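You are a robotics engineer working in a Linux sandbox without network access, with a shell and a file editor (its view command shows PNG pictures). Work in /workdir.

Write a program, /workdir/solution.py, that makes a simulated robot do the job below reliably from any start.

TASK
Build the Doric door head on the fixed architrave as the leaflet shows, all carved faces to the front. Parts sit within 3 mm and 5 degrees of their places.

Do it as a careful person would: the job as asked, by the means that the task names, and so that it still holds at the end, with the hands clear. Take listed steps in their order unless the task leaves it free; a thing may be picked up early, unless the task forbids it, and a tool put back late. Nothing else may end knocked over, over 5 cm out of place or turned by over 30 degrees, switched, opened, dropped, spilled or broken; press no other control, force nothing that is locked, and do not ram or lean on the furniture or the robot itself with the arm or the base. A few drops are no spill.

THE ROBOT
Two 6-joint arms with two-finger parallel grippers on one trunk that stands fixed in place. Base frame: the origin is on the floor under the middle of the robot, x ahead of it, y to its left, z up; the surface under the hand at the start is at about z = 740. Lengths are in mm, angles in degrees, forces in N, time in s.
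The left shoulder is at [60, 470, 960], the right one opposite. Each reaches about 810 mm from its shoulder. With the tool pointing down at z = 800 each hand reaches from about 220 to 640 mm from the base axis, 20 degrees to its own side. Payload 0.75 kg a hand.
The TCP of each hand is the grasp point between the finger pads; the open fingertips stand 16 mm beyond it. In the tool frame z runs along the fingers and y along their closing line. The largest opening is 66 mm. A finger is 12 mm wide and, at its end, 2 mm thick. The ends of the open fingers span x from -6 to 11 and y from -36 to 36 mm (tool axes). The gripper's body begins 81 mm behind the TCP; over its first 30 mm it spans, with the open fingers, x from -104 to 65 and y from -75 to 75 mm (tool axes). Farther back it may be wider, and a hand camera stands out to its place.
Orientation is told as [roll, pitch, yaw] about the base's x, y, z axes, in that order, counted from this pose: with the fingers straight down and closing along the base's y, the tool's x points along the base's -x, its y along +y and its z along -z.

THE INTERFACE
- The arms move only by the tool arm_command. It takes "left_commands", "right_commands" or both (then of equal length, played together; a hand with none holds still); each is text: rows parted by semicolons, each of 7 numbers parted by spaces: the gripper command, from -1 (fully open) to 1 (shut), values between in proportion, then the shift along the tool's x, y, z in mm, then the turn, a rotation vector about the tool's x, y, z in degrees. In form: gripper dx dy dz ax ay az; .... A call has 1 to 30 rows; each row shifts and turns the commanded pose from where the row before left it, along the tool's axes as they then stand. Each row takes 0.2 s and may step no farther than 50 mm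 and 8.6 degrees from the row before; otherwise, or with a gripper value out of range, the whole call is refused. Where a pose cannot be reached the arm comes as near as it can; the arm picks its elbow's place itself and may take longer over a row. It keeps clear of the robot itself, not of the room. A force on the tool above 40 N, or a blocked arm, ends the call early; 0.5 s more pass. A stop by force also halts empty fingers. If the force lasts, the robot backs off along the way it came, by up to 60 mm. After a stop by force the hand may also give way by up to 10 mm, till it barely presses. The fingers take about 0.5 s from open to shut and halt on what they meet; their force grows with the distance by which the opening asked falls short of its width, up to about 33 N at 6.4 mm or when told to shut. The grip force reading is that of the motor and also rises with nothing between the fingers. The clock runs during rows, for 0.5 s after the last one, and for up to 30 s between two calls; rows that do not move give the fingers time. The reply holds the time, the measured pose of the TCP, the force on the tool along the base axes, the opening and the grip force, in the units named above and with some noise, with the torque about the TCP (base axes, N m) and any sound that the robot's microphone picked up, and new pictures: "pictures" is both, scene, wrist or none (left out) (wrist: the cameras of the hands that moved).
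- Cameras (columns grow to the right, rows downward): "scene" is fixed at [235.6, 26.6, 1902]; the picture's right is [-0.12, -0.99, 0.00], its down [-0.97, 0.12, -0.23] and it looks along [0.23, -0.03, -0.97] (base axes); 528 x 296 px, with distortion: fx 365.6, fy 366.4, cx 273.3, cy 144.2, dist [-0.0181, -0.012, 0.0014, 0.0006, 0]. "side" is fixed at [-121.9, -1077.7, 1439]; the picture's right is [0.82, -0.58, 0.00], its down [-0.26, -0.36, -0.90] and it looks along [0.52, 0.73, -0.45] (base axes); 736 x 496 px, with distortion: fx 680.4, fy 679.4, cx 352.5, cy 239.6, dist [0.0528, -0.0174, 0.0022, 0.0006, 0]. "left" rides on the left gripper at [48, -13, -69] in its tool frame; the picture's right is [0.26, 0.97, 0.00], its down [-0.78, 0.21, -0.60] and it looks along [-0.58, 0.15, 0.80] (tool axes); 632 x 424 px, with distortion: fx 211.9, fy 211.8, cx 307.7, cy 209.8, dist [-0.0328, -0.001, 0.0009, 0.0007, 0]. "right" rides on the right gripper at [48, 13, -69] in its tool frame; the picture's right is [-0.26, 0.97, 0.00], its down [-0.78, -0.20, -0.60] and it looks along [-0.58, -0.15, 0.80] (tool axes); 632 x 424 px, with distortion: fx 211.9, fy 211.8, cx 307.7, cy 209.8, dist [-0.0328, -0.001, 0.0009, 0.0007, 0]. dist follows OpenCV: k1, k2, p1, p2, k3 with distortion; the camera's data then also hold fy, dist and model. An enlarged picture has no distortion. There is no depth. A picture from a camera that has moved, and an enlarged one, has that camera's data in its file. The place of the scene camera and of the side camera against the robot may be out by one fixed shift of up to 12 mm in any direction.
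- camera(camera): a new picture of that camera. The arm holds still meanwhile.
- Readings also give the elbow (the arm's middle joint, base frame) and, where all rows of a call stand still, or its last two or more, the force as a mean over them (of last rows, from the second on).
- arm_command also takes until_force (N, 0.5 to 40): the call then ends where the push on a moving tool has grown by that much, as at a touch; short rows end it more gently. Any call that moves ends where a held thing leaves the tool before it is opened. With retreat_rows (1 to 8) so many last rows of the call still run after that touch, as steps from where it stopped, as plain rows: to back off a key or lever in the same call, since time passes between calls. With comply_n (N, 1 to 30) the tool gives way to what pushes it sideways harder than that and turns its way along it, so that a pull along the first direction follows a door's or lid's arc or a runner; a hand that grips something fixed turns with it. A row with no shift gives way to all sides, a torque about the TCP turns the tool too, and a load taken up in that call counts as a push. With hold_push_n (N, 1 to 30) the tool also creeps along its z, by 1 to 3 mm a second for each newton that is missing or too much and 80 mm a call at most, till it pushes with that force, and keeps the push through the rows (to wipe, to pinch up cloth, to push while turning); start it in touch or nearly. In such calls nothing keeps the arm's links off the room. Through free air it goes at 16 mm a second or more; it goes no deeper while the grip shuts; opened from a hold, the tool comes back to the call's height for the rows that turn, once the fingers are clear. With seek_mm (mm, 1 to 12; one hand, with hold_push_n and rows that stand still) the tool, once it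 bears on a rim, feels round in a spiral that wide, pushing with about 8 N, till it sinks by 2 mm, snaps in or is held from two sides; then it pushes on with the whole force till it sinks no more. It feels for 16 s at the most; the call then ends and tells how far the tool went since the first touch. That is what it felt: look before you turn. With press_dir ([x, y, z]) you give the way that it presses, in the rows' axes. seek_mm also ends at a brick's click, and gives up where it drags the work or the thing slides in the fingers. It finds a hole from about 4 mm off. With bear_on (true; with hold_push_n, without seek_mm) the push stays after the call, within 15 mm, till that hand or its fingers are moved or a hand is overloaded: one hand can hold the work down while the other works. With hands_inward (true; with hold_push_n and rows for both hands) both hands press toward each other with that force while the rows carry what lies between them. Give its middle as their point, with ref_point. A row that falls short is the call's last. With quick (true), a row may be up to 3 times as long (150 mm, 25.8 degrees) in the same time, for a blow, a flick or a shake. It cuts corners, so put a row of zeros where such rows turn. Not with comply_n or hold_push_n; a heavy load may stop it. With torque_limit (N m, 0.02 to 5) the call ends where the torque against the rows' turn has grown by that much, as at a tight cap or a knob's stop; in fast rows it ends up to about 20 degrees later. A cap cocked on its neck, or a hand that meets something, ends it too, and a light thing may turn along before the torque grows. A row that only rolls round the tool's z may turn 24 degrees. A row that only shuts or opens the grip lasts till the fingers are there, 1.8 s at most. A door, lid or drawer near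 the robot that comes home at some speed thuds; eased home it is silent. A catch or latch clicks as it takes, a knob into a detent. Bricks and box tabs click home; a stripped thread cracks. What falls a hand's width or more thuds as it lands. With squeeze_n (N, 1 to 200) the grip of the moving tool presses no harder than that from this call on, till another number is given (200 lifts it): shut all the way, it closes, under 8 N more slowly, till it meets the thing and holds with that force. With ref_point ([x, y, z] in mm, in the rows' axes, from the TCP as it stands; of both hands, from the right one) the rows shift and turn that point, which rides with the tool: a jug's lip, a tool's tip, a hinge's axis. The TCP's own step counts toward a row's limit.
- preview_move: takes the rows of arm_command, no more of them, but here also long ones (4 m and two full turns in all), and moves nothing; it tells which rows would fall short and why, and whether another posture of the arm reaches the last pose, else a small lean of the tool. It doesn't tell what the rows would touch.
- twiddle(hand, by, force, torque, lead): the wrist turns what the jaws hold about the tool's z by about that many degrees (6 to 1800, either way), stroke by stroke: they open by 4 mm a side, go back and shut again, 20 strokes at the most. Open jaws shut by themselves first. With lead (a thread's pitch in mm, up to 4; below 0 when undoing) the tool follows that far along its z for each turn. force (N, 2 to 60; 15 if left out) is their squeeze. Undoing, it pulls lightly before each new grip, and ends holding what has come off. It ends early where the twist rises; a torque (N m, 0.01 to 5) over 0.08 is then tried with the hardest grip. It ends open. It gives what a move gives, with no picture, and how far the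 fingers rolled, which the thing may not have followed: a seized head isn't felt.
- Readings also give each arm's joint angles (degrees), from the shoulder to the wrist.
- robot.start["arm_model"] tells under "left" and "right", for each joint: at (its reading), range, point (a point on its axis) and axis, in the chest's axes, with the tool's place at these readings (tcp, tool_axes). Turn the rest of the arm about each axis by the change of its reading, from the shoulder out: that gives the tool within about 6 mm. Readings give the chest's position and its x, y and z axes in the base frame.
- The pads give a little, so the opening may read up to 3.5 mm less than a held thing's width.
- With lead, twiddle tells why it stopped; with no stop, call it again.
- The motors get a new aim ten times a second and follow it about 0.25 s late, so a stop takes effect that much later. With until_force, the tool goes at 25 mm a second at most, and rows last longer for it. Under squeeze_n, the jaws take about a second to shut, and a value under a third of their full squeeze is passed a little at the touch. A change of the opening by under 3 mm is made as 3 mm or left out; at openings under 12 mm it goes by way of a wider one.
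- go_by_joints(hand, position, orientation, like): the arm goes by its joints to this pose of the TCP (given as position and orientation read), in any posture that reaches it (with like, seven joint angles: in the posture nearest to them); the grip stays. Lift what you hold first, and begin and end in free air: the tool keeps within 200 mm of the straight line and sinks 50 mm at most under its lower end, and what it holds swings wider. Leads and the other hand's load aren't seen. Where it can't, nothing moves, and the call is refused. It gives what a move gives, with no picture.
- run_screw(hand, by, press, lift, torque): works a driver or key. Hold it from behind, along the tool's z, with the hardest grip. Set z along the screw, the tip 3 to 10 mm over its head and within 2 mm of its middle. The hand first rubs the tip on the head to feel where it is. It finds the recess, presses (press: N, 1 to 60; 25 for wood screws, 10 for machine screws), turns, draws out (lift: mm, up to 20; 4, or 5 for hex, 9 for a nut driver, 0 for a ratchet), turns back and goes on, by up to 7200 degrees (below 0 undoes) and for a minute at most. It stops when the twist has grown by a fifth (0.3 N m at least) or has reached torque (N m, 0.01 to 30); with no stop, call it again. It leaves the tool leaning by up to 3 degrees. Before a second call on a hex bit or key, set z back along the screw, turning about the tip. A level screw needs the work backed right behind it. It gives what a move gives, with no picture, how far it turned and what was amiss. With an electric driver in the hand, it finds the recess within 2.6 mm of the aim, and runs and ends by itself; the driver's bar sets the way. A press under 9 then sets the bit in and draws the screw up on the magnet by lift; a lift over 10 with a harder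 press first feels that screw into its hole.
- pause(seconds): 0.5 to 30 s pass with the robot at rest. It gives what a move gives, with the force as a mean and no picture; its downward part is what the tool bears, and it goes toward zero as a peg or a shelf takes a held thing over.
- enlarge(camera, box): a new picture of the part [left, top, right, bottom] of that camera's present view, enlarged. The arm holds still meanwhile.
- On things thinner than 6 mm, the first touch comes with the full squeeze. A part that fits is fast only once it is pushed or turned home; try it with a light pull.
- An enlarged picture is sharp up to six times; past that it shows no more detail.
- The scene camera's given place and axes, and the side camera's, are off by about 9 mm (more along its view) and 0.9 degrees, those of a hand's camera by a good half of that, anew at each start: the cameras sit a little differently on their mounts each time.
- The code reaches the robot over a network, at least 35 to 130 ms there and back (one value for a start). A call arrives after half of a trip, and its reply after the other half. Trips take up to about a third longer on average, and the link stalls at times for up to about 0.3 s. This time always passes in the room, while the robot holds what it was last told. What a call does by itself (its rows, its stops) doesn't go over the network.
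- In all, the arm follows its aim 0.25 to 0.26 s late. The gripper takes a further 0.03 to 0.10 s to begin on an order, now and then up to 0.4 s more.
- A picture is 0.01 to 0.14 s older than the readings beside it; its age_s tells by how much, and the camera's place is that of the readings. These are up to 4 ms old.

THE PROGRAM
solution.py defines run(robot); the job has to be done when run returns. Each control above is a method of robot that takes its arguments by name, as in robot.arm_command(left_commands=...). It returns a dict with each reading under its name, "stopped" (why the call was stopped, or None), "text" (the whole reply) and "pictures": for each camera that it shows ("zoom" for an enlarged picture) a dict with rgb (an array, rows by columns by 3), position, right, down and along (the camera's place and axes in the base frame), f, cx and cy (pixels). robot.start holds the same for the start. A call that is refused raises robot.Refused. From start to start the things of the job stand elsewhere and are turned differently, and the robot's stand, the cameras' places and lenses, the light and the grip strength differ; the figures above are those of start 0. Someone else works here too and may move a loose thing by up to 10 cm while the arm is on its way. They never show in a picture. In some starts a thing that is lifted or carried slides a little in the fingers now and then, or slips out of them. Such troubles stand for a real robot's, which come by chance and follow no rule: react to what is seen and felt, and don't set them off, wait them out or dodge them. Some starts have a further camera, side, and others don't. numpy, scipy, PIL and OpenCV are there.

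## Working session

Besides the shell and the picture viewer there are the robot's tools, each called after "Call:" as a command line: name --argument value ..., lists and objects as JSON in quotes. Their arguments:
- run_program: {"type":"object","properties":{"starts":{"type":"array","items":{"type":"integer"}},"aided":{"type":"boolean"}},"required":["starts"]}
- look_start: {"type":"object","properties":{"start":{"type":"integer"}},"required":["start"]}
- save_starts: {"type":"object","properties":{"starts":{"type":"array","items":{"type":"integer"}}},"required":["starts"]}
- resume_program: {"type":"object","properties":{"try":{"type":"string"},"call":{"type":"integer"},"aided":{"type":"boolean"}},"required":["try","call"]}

Start 0 reads:
t: 0.0
left_position: [385.6, 158.9, 978.7]
left_orientation: [0.6, 0.7, -0.2]
left_wrist_force: [-0.4, 0.4, -0.2]
left_moment: [0.01, 0.03, -0.01]
left_finger_gap: 65.9
left_gripper_force: 0.0
left_joint angles: [43.7, 19.6, 0.0, 78.9, 0.1, 82.4, 43.5]
left_elbow: [173.0, 361.9, 1222.9]
right_position: [322.6, -142.1, 1012.6]
right_orientation: [-0.7, 0.5, 0.2]
right_wrist_force: [0.3, -0.3, -0.3]
right_moment: [-0.04, -0.01, -0.05]
right_finger_gap: 65.9
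right_gripper_force: 0.0
right_joint angles: [51.3, 12.8, 0.0, 82.3, 0.0, 85.8, 51.0]
right_elbow: [138.3, -372.9, 1239.0]
chest position: [-0.2, -0.0, 959.9]
chest axes: [[1.0, -0.0002, 0.0], [0.0002, 1.0, 0.0], [0.0, 0.0, 1.0]]
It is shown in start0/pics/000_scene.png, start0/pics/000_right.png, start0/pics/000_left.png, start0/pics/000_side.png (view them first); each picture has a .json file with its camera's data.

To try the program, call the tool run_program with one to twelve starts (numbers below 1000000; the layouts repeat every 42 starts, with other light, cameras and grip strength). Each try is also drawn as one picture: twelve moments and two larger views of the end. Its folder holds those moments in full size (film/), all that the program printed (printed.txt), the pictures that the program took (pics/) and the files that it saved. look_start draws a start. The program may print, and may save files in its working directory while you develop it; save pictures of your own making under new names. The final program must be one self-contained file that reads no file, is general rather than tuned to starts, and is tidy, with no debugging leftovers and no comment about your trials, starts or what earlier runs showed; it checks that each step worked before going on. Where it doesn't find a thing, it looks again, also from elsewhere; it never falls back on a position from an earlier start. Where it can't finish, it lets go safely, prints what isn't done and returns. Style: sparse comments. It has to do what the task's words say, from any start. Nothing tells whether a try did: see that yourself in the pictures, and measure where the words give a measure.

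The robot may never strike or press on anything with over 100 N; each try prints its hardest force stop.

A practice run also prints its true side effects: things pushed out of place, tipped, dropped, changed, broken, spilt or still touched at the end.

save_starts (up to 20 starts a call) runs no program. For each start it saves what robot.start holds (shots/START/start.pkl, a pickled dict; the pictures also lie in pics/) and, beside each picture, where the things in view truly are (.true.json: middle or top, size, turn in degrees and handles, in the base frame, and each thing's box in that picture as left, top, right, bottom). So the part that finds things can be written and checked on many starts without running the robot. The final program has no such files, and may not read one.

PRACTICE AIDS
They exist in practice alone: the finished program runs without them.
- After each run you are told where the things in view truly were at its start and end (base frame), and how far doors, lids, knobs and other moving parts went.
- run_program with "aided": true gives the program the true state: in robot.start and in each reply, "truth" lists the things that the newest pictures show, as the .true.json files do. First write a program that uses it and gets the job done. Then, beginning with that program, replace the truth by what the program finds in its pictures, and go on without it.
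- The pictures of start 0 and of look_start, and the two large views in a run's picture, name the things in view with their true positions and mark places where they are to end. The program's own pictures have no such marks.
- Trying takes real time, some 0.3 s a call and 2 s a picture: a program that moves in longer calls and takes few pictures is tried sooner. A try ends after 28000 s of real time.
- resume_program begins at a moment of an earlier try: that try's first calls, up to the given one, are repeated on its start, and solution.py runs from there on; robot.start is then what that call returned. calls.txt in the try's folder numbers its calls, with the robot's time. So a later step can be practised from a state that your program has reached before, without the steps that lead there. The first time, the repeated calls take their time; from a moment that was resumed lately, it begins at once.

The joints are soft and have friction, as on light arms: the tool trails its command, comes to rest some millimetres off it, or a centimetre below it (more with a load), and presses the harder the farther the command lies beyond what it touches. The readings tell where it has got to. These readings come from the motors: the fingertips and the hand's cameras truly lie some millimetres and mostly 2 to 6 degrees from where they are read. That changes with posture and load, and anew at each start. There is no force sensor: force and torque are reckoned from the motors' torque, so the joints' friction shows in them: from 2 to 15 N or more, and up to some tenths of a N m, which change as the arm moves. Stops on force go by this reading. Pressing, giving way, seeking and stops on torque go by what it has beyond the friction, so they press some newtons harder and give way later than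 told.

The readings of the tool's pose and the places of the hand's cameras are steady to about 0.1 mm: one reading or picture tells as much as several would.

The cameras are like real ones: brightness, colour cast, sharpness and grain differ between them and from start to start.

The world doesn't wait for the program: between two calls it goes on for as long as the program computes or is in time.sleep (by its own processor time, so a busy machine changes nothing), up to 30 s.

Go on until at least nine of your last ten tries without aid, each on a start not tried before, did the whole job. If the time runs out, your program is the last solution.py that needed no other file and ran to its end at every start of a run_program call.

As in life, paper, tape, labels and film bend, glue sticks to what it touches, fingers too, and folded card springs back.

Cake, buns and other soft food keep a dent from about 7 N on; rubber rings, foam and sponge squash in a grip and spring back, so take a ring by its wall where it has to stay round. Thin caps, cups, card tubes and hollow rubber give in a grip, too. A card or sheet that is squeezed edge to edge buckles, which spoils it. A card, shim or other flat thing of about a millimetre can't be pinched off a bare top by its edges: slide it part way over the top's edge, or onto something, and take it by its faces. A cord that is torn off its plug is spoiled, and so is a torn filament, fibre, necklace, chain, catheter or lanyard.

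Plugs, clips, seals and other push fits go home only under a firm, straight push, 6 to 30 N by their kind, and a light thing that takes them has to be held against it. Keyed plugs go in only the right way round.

```bash
cd /workdir; ls -laR . | head -50; cat start0/pics/*.json; nproc; free -g; python3 -V
```

```text
.:
total 16
drwxr-xr-x  4 agent agent 4096 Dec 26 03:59 .
drwxr-xr-x 22 root  root  4096 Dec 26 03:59 ..
drwxr-xr-x  2 agent agent 4096 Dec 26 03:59 pics
drwxr-xr-x  3 agent agent 4096 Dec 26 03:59 start0

./pics:
total 8
drwxr-xr-x 2 agent agent 4096 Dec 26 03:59 .
drwxr-xr-x 4 agent agent 4096 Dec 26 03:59 ..

./start0:
total 12
drwxr-xr-x 3 agent agent 4096 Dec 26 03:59 .
drwxr-xr-x 4 agent agent 4096 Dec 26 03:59 ..
drwxr-xr-x 2 agent agent 4096 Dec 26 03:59 pics

./start0/pics:
total 1592
drwxr-xr-x 2 agent agent   4096 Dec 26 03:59 .
drwxr-xr-x 3 agent agent   4096 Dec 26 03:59 ..
-rw-r--r-- 1 agent agent    274 Jan  1  1970 000_left.json
-rw-r--r-- 1 agent agent 401105 Jan  1  1970 000_left.png
-rw-r--r-- 1 agent agent    275 Jan  1  1970 000_right.json
-rw-r--r-- 1 agent agent 367655 Jan  1  1970 000_right.png
-rw-r--r-- 1 agent agent    274 Jan  1  1970 000_scene.json
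-rw-r--r-- 1 agent agent 268292 Jan  1  1970 000_scene.png
-rw-r--r-- 1 agent agent    276 Jan  1  1970 000_side.json
-rw-r--r-- 1 agent agent 563018 Jan  1  1970 000_side.png
{"position": [338.6, 144.8, 1048.1], "right": [-0.2532, 0.9673, 0.0135], "down": [0.7832, 0.1968, 0.5899], "along": [0.5679, 0.1599, -0.8073], "f": 211.9, "cx": 307.7, "cy": 209.8, "fy": 211.8, "dist": [-0.0328, -0.001, 0.0009, 0.0007, 0], "model": "radial", "age_s": 0.045}{"position": [275.8, -129.3, 1082.7], "right": [0.2517, 0.9677, -0.0132], "down": [0.7821, -0.1953, 0.5917], "along": [0.57, -0.1593, -0.8061], "f": 211.9, "cx": 307.7, "cy": 209.8, "fy": 211.8, "dist": [-0.0328, -0.001, 0.0009, 0.0007, 0], "model": "radial", "age_s": 0.023}{"position": [235.6, 26.6, 1902.0], "right": [-0.1189, -0.9929, 0.0], "down": [-0.9654, 0.1156, -0.2336], "along": [0.2319, -0.0278, -0.9723], "f": 365.6, "cx": 273.3, "cy": 144.2, "fy": 366.4, "dist": [-0.0181, -0.012, 0.0014, 0.0006, 0], "model": "radial", "age_s": 0.047}{"position": [-121.9, -1077.7, 1439.0], "right": [0.817, -0.5766, 0.0], "down": [-0.2569, -0.3641, -0.8952], "along": [0.5162, 0.7314, -0.4456], "f": 680.4, "cx": 352.5, "cy": 239.6, "fy": 679.4, "dist": [0.0528, -0.0174, 0.0022, 0.0006, 0], "model": "radial", "age_s": 0.025}2
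               total        used        free      shared  buff/cache   available
Mem:               3           0           3           0           0           3
Swap:              0           0           0
Python 3.13.15
```

View /workdir/start0/pics/000_scene.png

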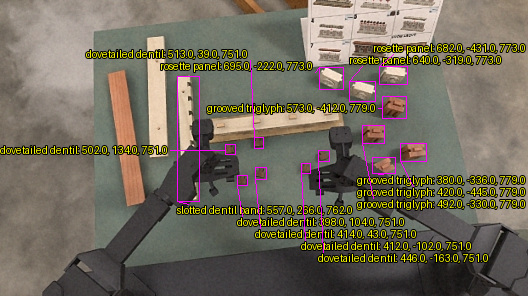

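View /workdir/start0/pics/000_right.png

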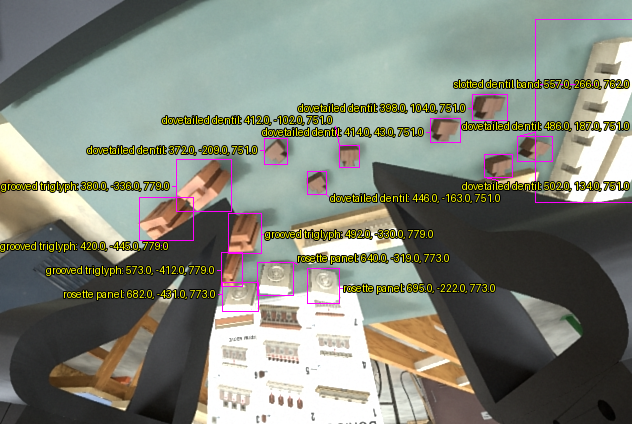

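View /workdir/start0/pics/000_left.png

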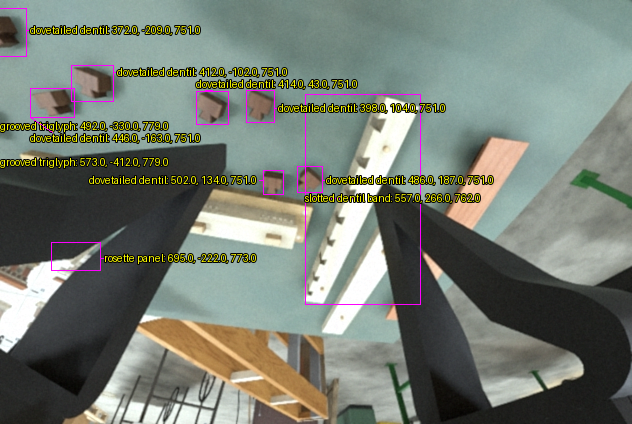

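View /workdir/start0/pics/000_side.png

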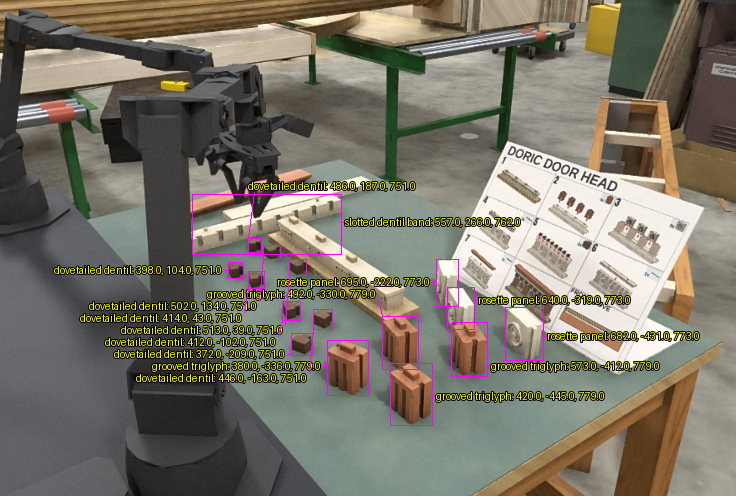

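Call:
save_starts --starts '[0,1,2,3,4,5,6,7,8,9,10,11,12,13,14,15,16,17,18,19]'

```text
shots/0: start.pkl, pics/000_scene.true.json, pics/000_right.true.json, pics/000_left.true.json, pics/000_side.true.json
shots/1: start.pkl, pics/000_scene.true.json, pics/000_right.true.json, pics/000_left.true.json, pics/000_side.true.json
shots/2: start.pkl, pics/000_scene.true.json, pics/000_right.true.json, pics/000_left.true.json, pics/000_side.true.json
shots/3: start.pkl, pics/000_scene.true.json, pics/000_right.true.json, pics/000_left.true.json, pics/000_side.true.json
shots/4: start.pkl, pics/000_scene.true.json, pics/000_right.true.json, pics/000_left.true.json, pics/000_side.true.json
shots/5: start.pkl, pics/000_scene.true.json, pics/000_right.true.json, pics/000_left.true.json, pics/000_side.true.json
shots/6: start.pkl, pics/000_scene.true.json, pics/000_right.true.json, pics/000_left.true.json, pics/000_side.true.json
shots/7: start.pkl, pics/000_scene.true.json, pics/000_right.true.json, pics/000_left.true.json, pics/000_side.true.json
shots/8: start.pkl, pics/000_scene.true.json, pics/000_right.true.json, pics/000_left.true.json, pics/000_side.true.json
shots/9: start.pkl, pics/000_scene.true.json, pics/000_right.true.json, pics/000_left.true.json, pics/000_side.true.json
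shots/10: start.pkl, pics/000_scene.true.json, pics/000_right.true.json, pics/000_left.true.json, pics/000_side.true.json
shots/11: start.pkl, pics/000_scene.true.json, pics/000_right.true.json, pics/000_left.true.json, pics/000_side.true.json
shots/12: start.pkl, pics/000_scene.true.json, pics/000_right.true.json, pics/000_left.true.json, pics/000_side.true.json
shots/13: start.pkl, pics/000_scene.true.json, pics/000_right.true.json, pics/000_left.true.json, pics/000_side.true.json
shots/14: start.pkl, pics/000_scene.true.json, pics/000_right.true.json, pics/000_left.true.json, pics/000_side.true.json
shots/15: start.pkl, pics/000_scene.true.json, pics/000_right.true.json, pics/000_left.true.json, pics/000_side.true.json
shots/16: start.pkl, pics/000_scene.true.json, pics/000_right.true.json, pics/000_left.true.json, pics/000_side.true.json
shots/17: start.pkl, pics/000_scene.true.json, pics/000_right.true.json, pics/000_left.true.json, pics/000_side.true.json
shots/18: start.pkl, pics/000_scene.true.json, pics/000_right.true.json, pics/000_left.true.json, pics/000_side.true.json
shots/19: start.pkl, pics/000_scene.true.json, pics/000_right.true.json, pics/000_left.true.json, pics/000_side.true.json
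```

```bash
cd /workdir; cat > solution.py <<'E'
import numpy as np
from PIL import Image
def run(robot):
    s=robot.start
    print({k:v for k,v in s.items() if k not in('pictures',)})
    print([a for a in dir(robot) if not a.startswith('_')])
    for cam,box in [('side',[440,130,720,390]),('side',[480,140,600,220]),('side',[560,160,680,240]),('side',[590,190,710,270]),('side',[460,200,580,280]),('side',[520,220,640,300]),('side',[570,240,690,320]),('side',[450,250,570,330]),('side',[500,270,620,350]),('side',[550,290,670,370]),('side',[180,160,380,280]),('side',[250,200,430,320]),('side',[310,300,460,430]),('side',[420,250,560,380]),('side',[215,230,345,360]),('scene',[90,20,250,220]),('scene',[180,90,360,200]),('scene',[300,0,440,100]),('scene',[310,50,440,190])]:
        r=robot.enlarge(camera=cam,box=box)
        print(cam,box,r['pictures']['zoom']['rgb'].shape,{k:v for k,v in r['pictures']['zoom'].items() if k!='rgb'}, r.get('t'))
    print(r['text'])
E
```

```text
(no output)
```

Call:
run_program --starts '[0]' --aided true

```text
start 0: the program ran to its end; ended at 2 s after 19 calls; force stops 0; side effects: none; picture: runs/002_start0/film.png
truly, at the start (base frame, mm): grooved triglyph middle [380.0, -336.0, 779.0], turned -71.0 degrees; grooved triglyph middle [420.0, -445.0, 779.0], turned -90.0 degrees; grooved triglyph middle [492.0, -330.0, 779.0], turned -100.0 degrees; grooved triglyph middle [573.0, -412.0, 779.0], turned -114.0 degrees; rosette panel middle [695.0, -222.0, 773.0], turned -124.0 degrees; rosette panel middle [640.0, -319.0, 773.0], turned -115.0 degrees; rosette panel middle [682.0, -431.0, 773.0], turned -105.0 degrees; slotted dentil band middle [557.0, 266.0, 762.0], turned -1.0 degrees; dovetailed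 dentil middle [486.0, 187.0, 751.0], turned -120.0 degrees; dovetailed dentil middle [398.0, 104.0, 751.0], turned -102.0 degrees; dovetailed dentil middle [502.0, 134.0, 751.0], turned -88.0 degrees; dovetailed dentil middle [513.0, 39.0, 751.0], turned -90.0 degrees; dovetailed dentil middle [414.0, 43.0, 751.0], turned -108.0 degrees; dovetailed dentil middle [412.0, -102.0, 751.0], turned -102.0 degrees; dovetailed dentil middle [446.0, -163.0, 751.0], turned -74.0 degrees; dovetailed dentil middle [372.0, -209.0, 751.0], turned -67.0 degrees
truly, at the end (base frame, mm): grooved triglyph middle [380.0, -336.0, 779.0], turned -71.0 degrees; grooved triglyph middle [420.0, -445.0, 779.0], turned -90.0 degrees; grooved triglyph middle [492.0, -330.0, 779.0], turned -100.0 degrees; grooved triglyph middle [573.0, -412.0, 779.0], turned -114.0 degrees; rosette panel middle [695.0, -222.0, 773.0], turned -124.0 degrees; rosette panel middle [640.0, -319.0, 773.0], turned -115.0 degrees; rosette panel middle [682.0, -431.0, 773.0], turned -105.0 degrees; slotted dentil band middle [557.0, 266.0, 762.0], turned -1.0 degrees; dovetailed dentil middle [486.0, 187.0, 751.0], turned -120.0 degrees; dovetailed dentil middle [398.0, 104.0, 751.0], turned -102.0 degrees; dovetailed dentil middle [502.0, 134.0, 751.0], turned -88.0 degrees; dovetailed dentil middle [513.0, 39.0, 751.0], turned -90.0 degrees; dovetailed dentil middle [414.0, 43.0, 751.0], turned -108.0 degrees; dovetailed dentil middle [412.0, -102.0, 751.0], turned -102.0 degrees; dovetailed dentil middle [446.0, -163.0, 751.0], turned -74.0 degrees; dovetailed dentil middle [372.0, -209.0, 751.0], turned -67.0 degrees
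,  1439. ]), 'right': array([ 0.817 , -0.5766,  0.    ]), 'down': array([-0.2569, -0.3641, -0.8952]), 'along': array([ 0.5162,  0.7314, -0.4456]), 'f': 2509.9, 'cx': 634.5, 'cy': 322.0, 'age_s': 0.038} None
side [250, 200, 430, 320] (499, 736, 3) {'position': array([ -121.9, -1077.7,  1439. ]), 'right': array([ 0.817 , -0.5766,  0.    ]), 'down': array([-0.2569, -0.3641, -0.8952]), 'along': array([ 0.5162,  0.7314, -0.4456]), 'f': 2784.1, 'cx': 419.1, 'cy': 166.2, 'age_s': 0.047} None
side [310, 300, 460, 430] (499, 736, 3) {'position': array([ -121.9, -1077.7,  1439. ]), 'right': array([ 0.817 , -0.5766,  0.    ]), 'down': array([-0.2569, -0.3641, -0.8952]), 'along': array([ 0.5162,  0.7314, -0.4456]), 'f': 2627.4, 'cx': 242.8, 'cy': -232.8, 'age_s': 0.037} None
side [420, 250, 560, 380] (499, 736, 3) {'position': array([ -121.9, -1077.7,  1439. ]), 'right': array([ 0.817 , -0.5766,  0.    ]), 'down': array([-0.2569, -0.3641, -0.8952]), 'along': array([ 0.5162,  0.7314, -0.4456]), 'f': 2617.4, 'cx': -158.3, 'cy': -39.5, 'age_s': 0.047} None
side [215, 230, 345, 360] (499, 736, 3) {'position': array([ -121.9, -1077.7,  1439. ]), 'right': array([ 0.817 , -0.5766,  0.    ]), 'down': array([-0.2569, -0.3641, -0.8952]), 'along': array([ 0.5162,  0.7314, -0.4456]), 'f': 2614.1, 'cx': 646.1, 'cy': 37.0, 'age_s': 0.026} None
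scene [90, 20, 250, 220] (296, 528, 3) {'position': array([ 235.6,   26.6, 1902. ]), 'right': array([-0.1189, -0.9929,  0.    ]), 'down': array([-0.9654,  0.1156, -0.2336]), 'along': array([ 0.2319, -0.0278, -0.9723]), 'f': 537.7, 'cx': 412.8, 'cy': 184.3, 'age_s': 0.028} None
scene [180, 90, 360, 200] (296, 528, 3) {'position': array([ 235.6,   26.6, 1902. ]), 'right': array([-0.1189, -0.9929,  0.    ]), 'down': array([-0.9654,  0.1156, -0.2336]), 'along': array([ 0.2319, -0.0278, -0.9723]), 'f': 984.6, 'cx': 272.9, 'cy': 146.1, 'age_s': 0.021} None
scene [300, 0, 440, 100] (296, 528, 3) {'position': array([ 235.6,   26.6, 1902. ]), 'right': array([-0.1189, -0.9929,  0.    ]), 'down': array([-0.9654,  0.1156, -0.2336]), 'along': array([ 0.2319, -0.0278, -0.9723]), 'f': 1069.5, 'cx': -21.0, 'cy': 425.3, 'age_s': 0.044} None
scene [310, 50, 440, 190] (296, 528, 3) {'position': array([ 235.6,   26.6, 1902. ]), 'right': array([-0.1189, -0.9929,  0.    ]), 'down': array([-0.9654,  0.1156, -0.2336]), 'along': array([ 0.2319, -0.0278, -0.9723]), 'f': 770.5, 'cx': 48.5, 'cy': 199.6, 'age_s': 0.047} None
2.11 times; it has an f, cx and cy of its own
```

```bash
cd /workdir; ls runs/002_start0 runs/002_start0/*; head -c 7000 runs/002_start0/printed.txt; echo; cat shots/0/pics/000_side.true.json | head -c 2500
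```

```text
runs/002_start0/calls.txt
runs/002_start0/film.png
runs/002_start0/printed.txt
runs/002_start0/solution.py

runs/002_start0:
calls.txt
film
film.png
pics
printed.txt
solution.py

runs/002_start0/film:
00_0s.png
01_0s.png
02_0s.png
03_0s.png
04_0s.png
05_0s.png
06_2s.png
07_2s.png
08_2s.png
09_2s.png
10_2s.png
11_2s.png

runs/002_start0/pics:
000_left.json
000_left.png
000_right.json
000_right.png
000_scene.json
000_scene.png
000_side.json
000_side.png
001_zoom.json
001_zoom.png
002_zoom.json
002_zoom.png
003_zoom.json
003_zoom.png
004_zoom.json
004_zoom.png
005_zoom.json
005_zoom.png
006_zoom.json
006_zoom.png
007_zoom.json
007_zoom.png
008_zoom.json
008_zoom.png
009_zoom.json
009_zoom.png
010_zoom.json
010_zoom.png
011_zoom.json
011_zoom.png
012_zoom.json
012_zoom.png
013_zoom.json
013_zoom.png
014_zoom.json
014_zoom.png
015_zoom.json
015_zoom.png
016_zoom.json
016_zoom.png
017_zoom.json
017_zoom.png
018_zoom.json
018_zoom.png
019_zoom.json
019_zoom.png
{'stopped': None, 'text': 't: 0.0\nleft_position: [385.6, 158.9, 978.7]\nleft_orientation: [0.6, 0.7, -0.2]\nleft_wrist_force: [-0.4, 0.4, -0.2]\nleft_moment: [0.01, 0.03, -0.01]\nleft_finger_gap: 65.9\nleft_gripper_force: 0.0\nleft_joint angles: [43.7, 19.6, 0.0, 78.9, 0.1, 82.4, 43.5]\nleft_elbow: [173.0, 361.9, 1222.9]\nright_position: [322.6, -142.1, 1012.6]\nright_orientation: [-0.7, 0.5, 0.2]\nright_wrist_force: [0.3, -0.3, -0.3]\nright_moment: [-0.04, -0.01, -0.05]\nright_finger_gap: 65.9\nright_gripper_force: 0.0\nright_joint angles: [51.3, 12.8, 0.0, 82.3, 0.0, 85.8, 51.0]\nright_elbow: [138.3, -372.9, 1239.0]\nchest position: [-0.2, -0.0, 959.9]\nchest axes: [[1.0, -0.0002, 0.0], [0.0002, 1.0, 0.0], [0.0, 0.0, 1.0]]', 't': 0.0, 'left_position': [385.6, 158.9, 978.7], 'left_orientation': [0.6, 0.7,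 -0.2], 'left_wrist_force': [-0.4, 0.4, -0.2], 'left_moment': [0.01, 0.03, -0.01], 'left_finger_gap': 65.9, 'left_gripper_force': 0.0, 'left_joint angles': [43.7, 19.6, 0.0, 78.9, 0.1, 82.4, 43.5], 'left_elbow': [173.0, 361.9, 1222.9], 'right_position': [322.6, -142.1, 1012.6], 'right_orientation': [-0.7, 0.5, 0.2], 'right_wrist_force': [0.3, -0.3, -0.3], 'right_moment': [-0.04, -0.01, -0.05], 'right_finger_gap': 65.9, 'right_gripper_force': 0.0, 'right_joint angles': [51.3, 12.8, 0.0, 82.3, 0.0, 85.8, 51.0], 'right_elbow': [138.3, -372.9, 1239.0], 'chest position': [-0.2, -0.0, 959.9], 'chest axes': [[1.0, -0.0002, 0.0], [0.0002, 1.0, 0.0], [0.0, 0.0, 1.0]], 'truth': [{'name': 'grooved triglyph', 'centre': [380.0, -336.0, 779.0], 'size': [52.0, 40.0, 78.0], 'yaw': -71.0, 'tilt': 0, 'foot_top_z': [740.0, 818.0]}, {'name': 'grooved triglyph', 'centre': [420.0, -445.0, 779.0], 'size': [52.0, 40.0, 78.0], 'yaw': -90.0, 'tilt': 0, 'foot_top_z': [740.0, 818.0]}, {'name': 'grooved triglyph', 'centre': [492.0, -330.0, 779.0], 'size': [52.0, 40.0, 78.0], 'yaw': -100.0, 'tilt': 0, 'foot_top_z': [740.0, 818.0]}, {'name': 'grooved triglyph', 'centre': [573.0, -412.0, 779.0], 'size': [52.0, 40.0, 78.0], 'yaw': -114.0, 'tilt': 0, 'foot_top_z': [740.0, 818.0]}, {'name': 'rosette panel', 'centre': [695.0, -222.0, 773.0], 'size': [74.0, 33.0, 66.0], 'yaw': -124.0, 'tilt': 0, 'foot_top_z': [740.0, 805.0]}, {'name': 'rosette panel', 'centre': [640.0, -319.0, 773.0], 'size': [74.0, 33.0, 66.0], 'yaw': -115.0, 'tilt': 0, 'foot_top_z': [740.0, 805.0]}, {'name': 'rosette panel', 'centre': [682.0, -431.0, 773.0], 'size': [74.0, 33.0, 66.0], 'yaw': -105.0, 'tilt': 0, 'foot_top_z': [740.0, 805.0]}, {'name': 'slotted dentil band', 'centre': [557.0, 266.0, 762.0], 'size': [410.0, 42.0, 45.0], 'yaw':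 -1.0, 'tilt': 0, 'foot_top_z': [740.0, 785.0]}, {'name': 'dovetailed dentil', 'centre': [486.0, 187.0, 751.0], 'size': [28.0, 28.0, 23.0], 'yaw': -120.0, 'tilt': 0, 'foot_top_z': [740.0, 763.0]}, {'name': 'dovetailed dentil', 'centre': [398.0, 104.0, 751.0], 'size': [28.0, 28.0, 23.0], 'yaw': -102.0, 'tilt': 0, 'foot_top_z': [740.0, 763.0]}, {'name': 'dovetailed dentil', 'centre': [502.0, 134.0, 751.0], 'size': [28.0, 28.0, 23.0], 'yaw': -88.0, 'tilt': 0, 'foot_top_z': [740.0, 763.0]}, {'name': 'dovetailed dentil', 'centre': [513.0, 39.0, 751.0], 'size': [28.0, 28.0, 23.0], 'yaw': -90.0, 'tilt': 0, 'foot_top_z': [740.0, 763.0]}, {'name': 'dovetailed dentil', 'centre': [414.0, 43.0, 751.0], 'size': [28.0, 28.0, 23.0], 'yaw': -108.0, 'tilt': 0, 'foot_top_z': [740.0, 763.0]}, {'name': 'dovetailed dentil', 'centre': [412.0, -102.0, 751.0], 'size': [28.0, 28.0, 23.0], 'yaw': -102.0, 'tilt': 0, 'foot_top_z': [740.0, 763.0]}, {'name': 'dovetailed dentil', 'centre': [446.0, -163.0, 751.0], 'size': [28.0, 28.0, 23.0], 'yaw': -74.0, 'tilt': 0, 'foot_top_z': [740.0, 763.0]}, {'name': 'dovetailed dentil', 'centre': [372.0, -209.0, 751.0], 'size': [28.0, 28.0, 23.0], 'yaw': -67.0, 'tilt': 0, 'foot_top_z': [740.0, 763.0]}], 'arm_model': {'left': {'at': [43.68, 19.57, 0.0, 78.93, 0.09, 82.4, 43.46], 'range': [[-175.0, 175.0], [-104.0, 70.0], [0.0, 0.0], [2.0, 178.0], [-175.0, 175.0], [-105.0, 126.0], [-175.0, 175.0]], 'point': [[60.0, 470.0, -48.0], [60.0, 470.0, 0.0], [60.0, 470.0, 0.0], [173.3, 361.8, 262.7], [316.3, 225.2, 233.2], [387.8, 156.9, 218.4], [386.5, 157.9, 113.6]], 'axis': [[0.0, 0.0, -1.0], [0.6906, 0.7232, 0.0], [0.0, 0.0, 0.0], [0.6906, 0.7232, 0.0], [-0.7152, 0.6831, 0.1478], [0.6905, 0.7234, -0.0016], [0.0124, -0.0097, 0.9999]], 'slides': [False, False, False, False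, False, False, False], 'tcp': [385.4, 158.9, 18.7], 'tool_axes': [[-0.9999, 0.0028, 0.0117], [0.0029, 0.9999, 0.0097], [-0.0117, 0.0097, -0.9999]]}, 'right': {'at': [51.3, 12.83, 0.0, 82.33, 0.02, 85.76, 50.99], 'range': [[-175.0, 175.0], [-104.0, 70.0], [0.0, 0.0], [2.0, 178.0], [-175.0, 175.0], [-105.0, 126.0], [-175.0, 175.0]], 'point': [[60.0, -470.0, -48.0], [60.0, -470.0, 0.0], [60.0, -470.0, 0.0], [138.0, -372.7, 279.3], [262.5, -217.3, 261.3], [324.8, -139.5, 252.3], [323.7, -140.8, 147.6]], 'axis': [[0.0, 0.0, 1.0], [-0.7804, 0.6253, 0.0], [0.0, 0.0, 0.0], [-0.7804, 0.6253, 0.0], [0.6227, 0.7772, -0.0899], [-0.7804, 0.6253, 0.0003], [-0.0102, -0.0123, -0.9999]], 'slides': [False, False, False, False, False, False, False], 'tcp': [322.8, -142.0, 52.6], 'tool_axes': [[-0.9999, -0.0045, 0.0095], [-0.0046, 0.9999, -0.0123], [-0.0094, -0.0123, -0.9999]]}}}
['Refused', 'start']
side [440, 130, 720, 390] (499, 736, 3) {'position': array([ -121.9, -1077.7,  1439. ]), 'right': array([ 0.817 , -0.5766,  0.    ]), 'down': array([-0.2569, -0.3641, -0.8952]), 'along': array([ 0.5162,  0.7314, -0.4456]), 'f': 1309.1, 'cx': 5.3, 'cy': 210.9, 'age_s': 0.038} None
side [480, 140, 600, 220] (499, 736, 3) {'position': array([ -121.9, -1077.7,  1439. ]), 'right': array([ 0.817 , -0.5766,  0.    ]), 'down': array([-0.2569, -0.3641, -0.8952]), 'along': array([ 0.5162,  0.7314, -0.4456]), 'f': 4221.6, 'cx': -788.8, 'cy': 619.3, 'age_s': 0.028} None
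side [560, 160, 680, 240] (499, 736, 3) {'position': array([ -121.9, -1077.7,  1439. ]), 'right': array([ 0.817 , -0.5766,  0.    ]), 'down': array([-0.2569, -0.3641, -0.8952]), 'along': array([ 0.5162,  0.7314, -0.4456]), 'f': 4259.4, 'cx': -1291.2, 'cy': 497.6, 'age_s': 0.047} None
side [590, 190, 710, 270] (499, 736, 3) {'position': array([ -121.9, -1077.7,  1439. ]), 'right': array([ 0.817 , -0.5766,  0.    ]), 'down': array([-0.2569, -0.3641, -0.8952]), 'along': array([ 0.5162,  0.7314, -0.4456]), 'f': 4268.3, 'cx': -1477.9, 'cy': 310.6, 'age_s': 0.027} None
side [460, 200, 580, 280] (499, 736, 3) {'position': array([ -121.9, -1077.7,  1439. ]), 'right': array([ 0.817 , -0.5766,  0.    ]), 'down': array([-0.2569, -0.3641, -0.8952]), 'along': array([ 0.5162,  0.7314, -0.4456]), 'f': 4215.8, 'cx': -665.0, 'cy': 247.2, 'age_s': 0.027} None
side [520, 220, 640, 300] (499, 736, 3) {'position': array([ -121.9, -1077.7,  1439. ]), 'right': array([ 0.817 , -0.5766,  0.    ]), 'down': array([-0.2569, -0.3641, -0.8952]), 'along': array([ 0.5162,  0.7314, -0.4456]), 'f': 4242.2, 'cx': -1039.8, 'cy': 123.7,
{"time_s": 0.0, "things": [{"name": "grooved triglyph", "centre": [380.0, -336.0, 779.0], "size": [52.0, 40.0, 78.0], "yaw": -71.0, "tilt": 0, "foot_top_z": [740.0, 818.0], "box": [327, 340, 368, 395]}, {"name": "grooved triglyph", "centre": [420.0, -445.0, 779.0], "size": [52.0, 40.0, 78.0], "yaw": -90.0, "tilt": 0, "foot_top_z": [740.0, 818.0], "box": [390, 363, 432, 425]}, {"name": "grooved triglyph", "centre": [492.0, -330.0, 779.0], "size": [52.0, 40.0, 78.0], "yaw": -100.0, "tilt": 0, "foot_top_z": [740.0, 818.0], "box": [382, 316, 418, 369]}, {"name": "grooved triglyph", "centre": [573.0, -412.0, 779.0], "size": [52.0, 40.0, 78.0], "yaw": -114.0, "tilt": 0, "foot_top_z":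 [740.0, 818.0], "box": [451, 322, 487, 376]}, {"name": "rosette panel", "centre": [695.0, -222.0, 773.0], "size": [74.0, 33.0, 66.0], "yaw": -124.0, "tilt": 0, "foot_top_z": [740.0, 805.0], "box": [436, 259, 458, 306]}, {"name": "rosette panel", "centre": [640.0, -319.0, 773.0], "size": [74.0, 33.0, 66.0], "yaw": -115.0, "tilt": 0, "foot_top_z": [740.0, 805.0], "box": [447, 287, 474, 329]}, {"name": "rosette panel", "centre": [682.0, -431.0, 773.0], "size": [74.0, 33.0, 66.0], "yaw": -105.0, "tilt": 0, "foot_top_z": [740.0, 805.0], "box": [505, 307, 543, 360]}, {"name": "slotted dentil band", "centre": [557.0, 266.0, 762.0], "size": [410.0, 42.0, 45.0], "yaw": -1.0, "tilt": 0, "foot_top_z": [740.0, 785.0], "box": [192, 194, 341, 254]}, {"name": "dovetailed dentil", "centre": [486.0, 187.0, 751.0], "size": [28.0, 28.0, 23.0], "yaw": -120.0, "tilt": 0, "foot_top_z": [740.0, 763.0], "box": [248, 238, 261, 252]}, {"name": "dovetailed dentil", "centre": [398.0, 104.0, 751.0], "size": [28.0, 28.0, 23.0], "yaw": -102.0, "tilt": 0, "foot_top_z": [740.0, 763.0], "box": [228, 262, 243, 278]}, {"name": "dovetailed dentil", "centre": [502.0, 134.0, 751.0], "size": [28.0, 28.0, 23.0], "yaw": -88.0, "tilt": 0, "foot_top_z": [740.0, 763.0], "box": [263, 245, 280, 259]}, {"name": "dovetailed dentil", "centre": [513.0, 39.0, 751.0], "size": [28.0, 28.0, 23.0], "yaw": -90.0, "tilt": 0, "foot_top_z": [740.0, 763.0], "box": [289, 259, 306, 275]}, {"name": "dovetailed dentil", "centre": [414.0, 43.0, 751.0], "size": [28.0, 28.0, 23.0], "yaw": -108.0, "tilt": 0, "foot_top_z": [740.0, 763.0], "box": [248, 271, 264, 288]}, {"name": "dovetailed dentil", "centre": [412.0, -102.0, 751.0], "size": [28.0, 28.0, 23.0], "yaw": -102.0, "tilt": 0, "foot_top_z": [740.0, 763.0], "box": [282, 301, 300, 320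]}, {"name":
```

View /workdir/runs/002_start0/pics/001_zoom.png

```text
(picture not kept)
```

```bash
cd /workdir; cat > mont.py <<'E'
import sys
from PIL import Image
def mont(files,out,cols=2,scale=1.0):
    ims=[Image.open(f).convert('RGB') for f in files]
    w=max(i.width for i in ims);h=max(i.height for i in ims)
    rows=(len(ims)+cols-1)//cols
    M=Image.new('RGB',(w*cols,h*rows))
    for k,i in enumerate(ims): M.paste(i,((k%cols)*w,(k//cols)*h))
    if scale!=1: M=M.resize((int(M.width*scale),int(M.height*scale)),Image.LANCZOS)
    M.save(out)
if __name__=='__main__':
    mont(sys.argv[4:],sys.argv[1],int(sys.argv[2]),float(sys.argv[3]))
E
mkdir -p v; P=runs/002_start0/pics; python3 mont.py v/a.png 2 1 $P/00[2-5]_zoom.png;python3 mont.py v/b.png 2 1 $P/00[6-9]_zoom.png; python3 mont.py v/c.png 2 1 $P/01[1-4]_zoom.png; python3 mont.py v/d.png 2 1.3 $P/01[6-9]_zoom.png
```

```text
(no output)
```

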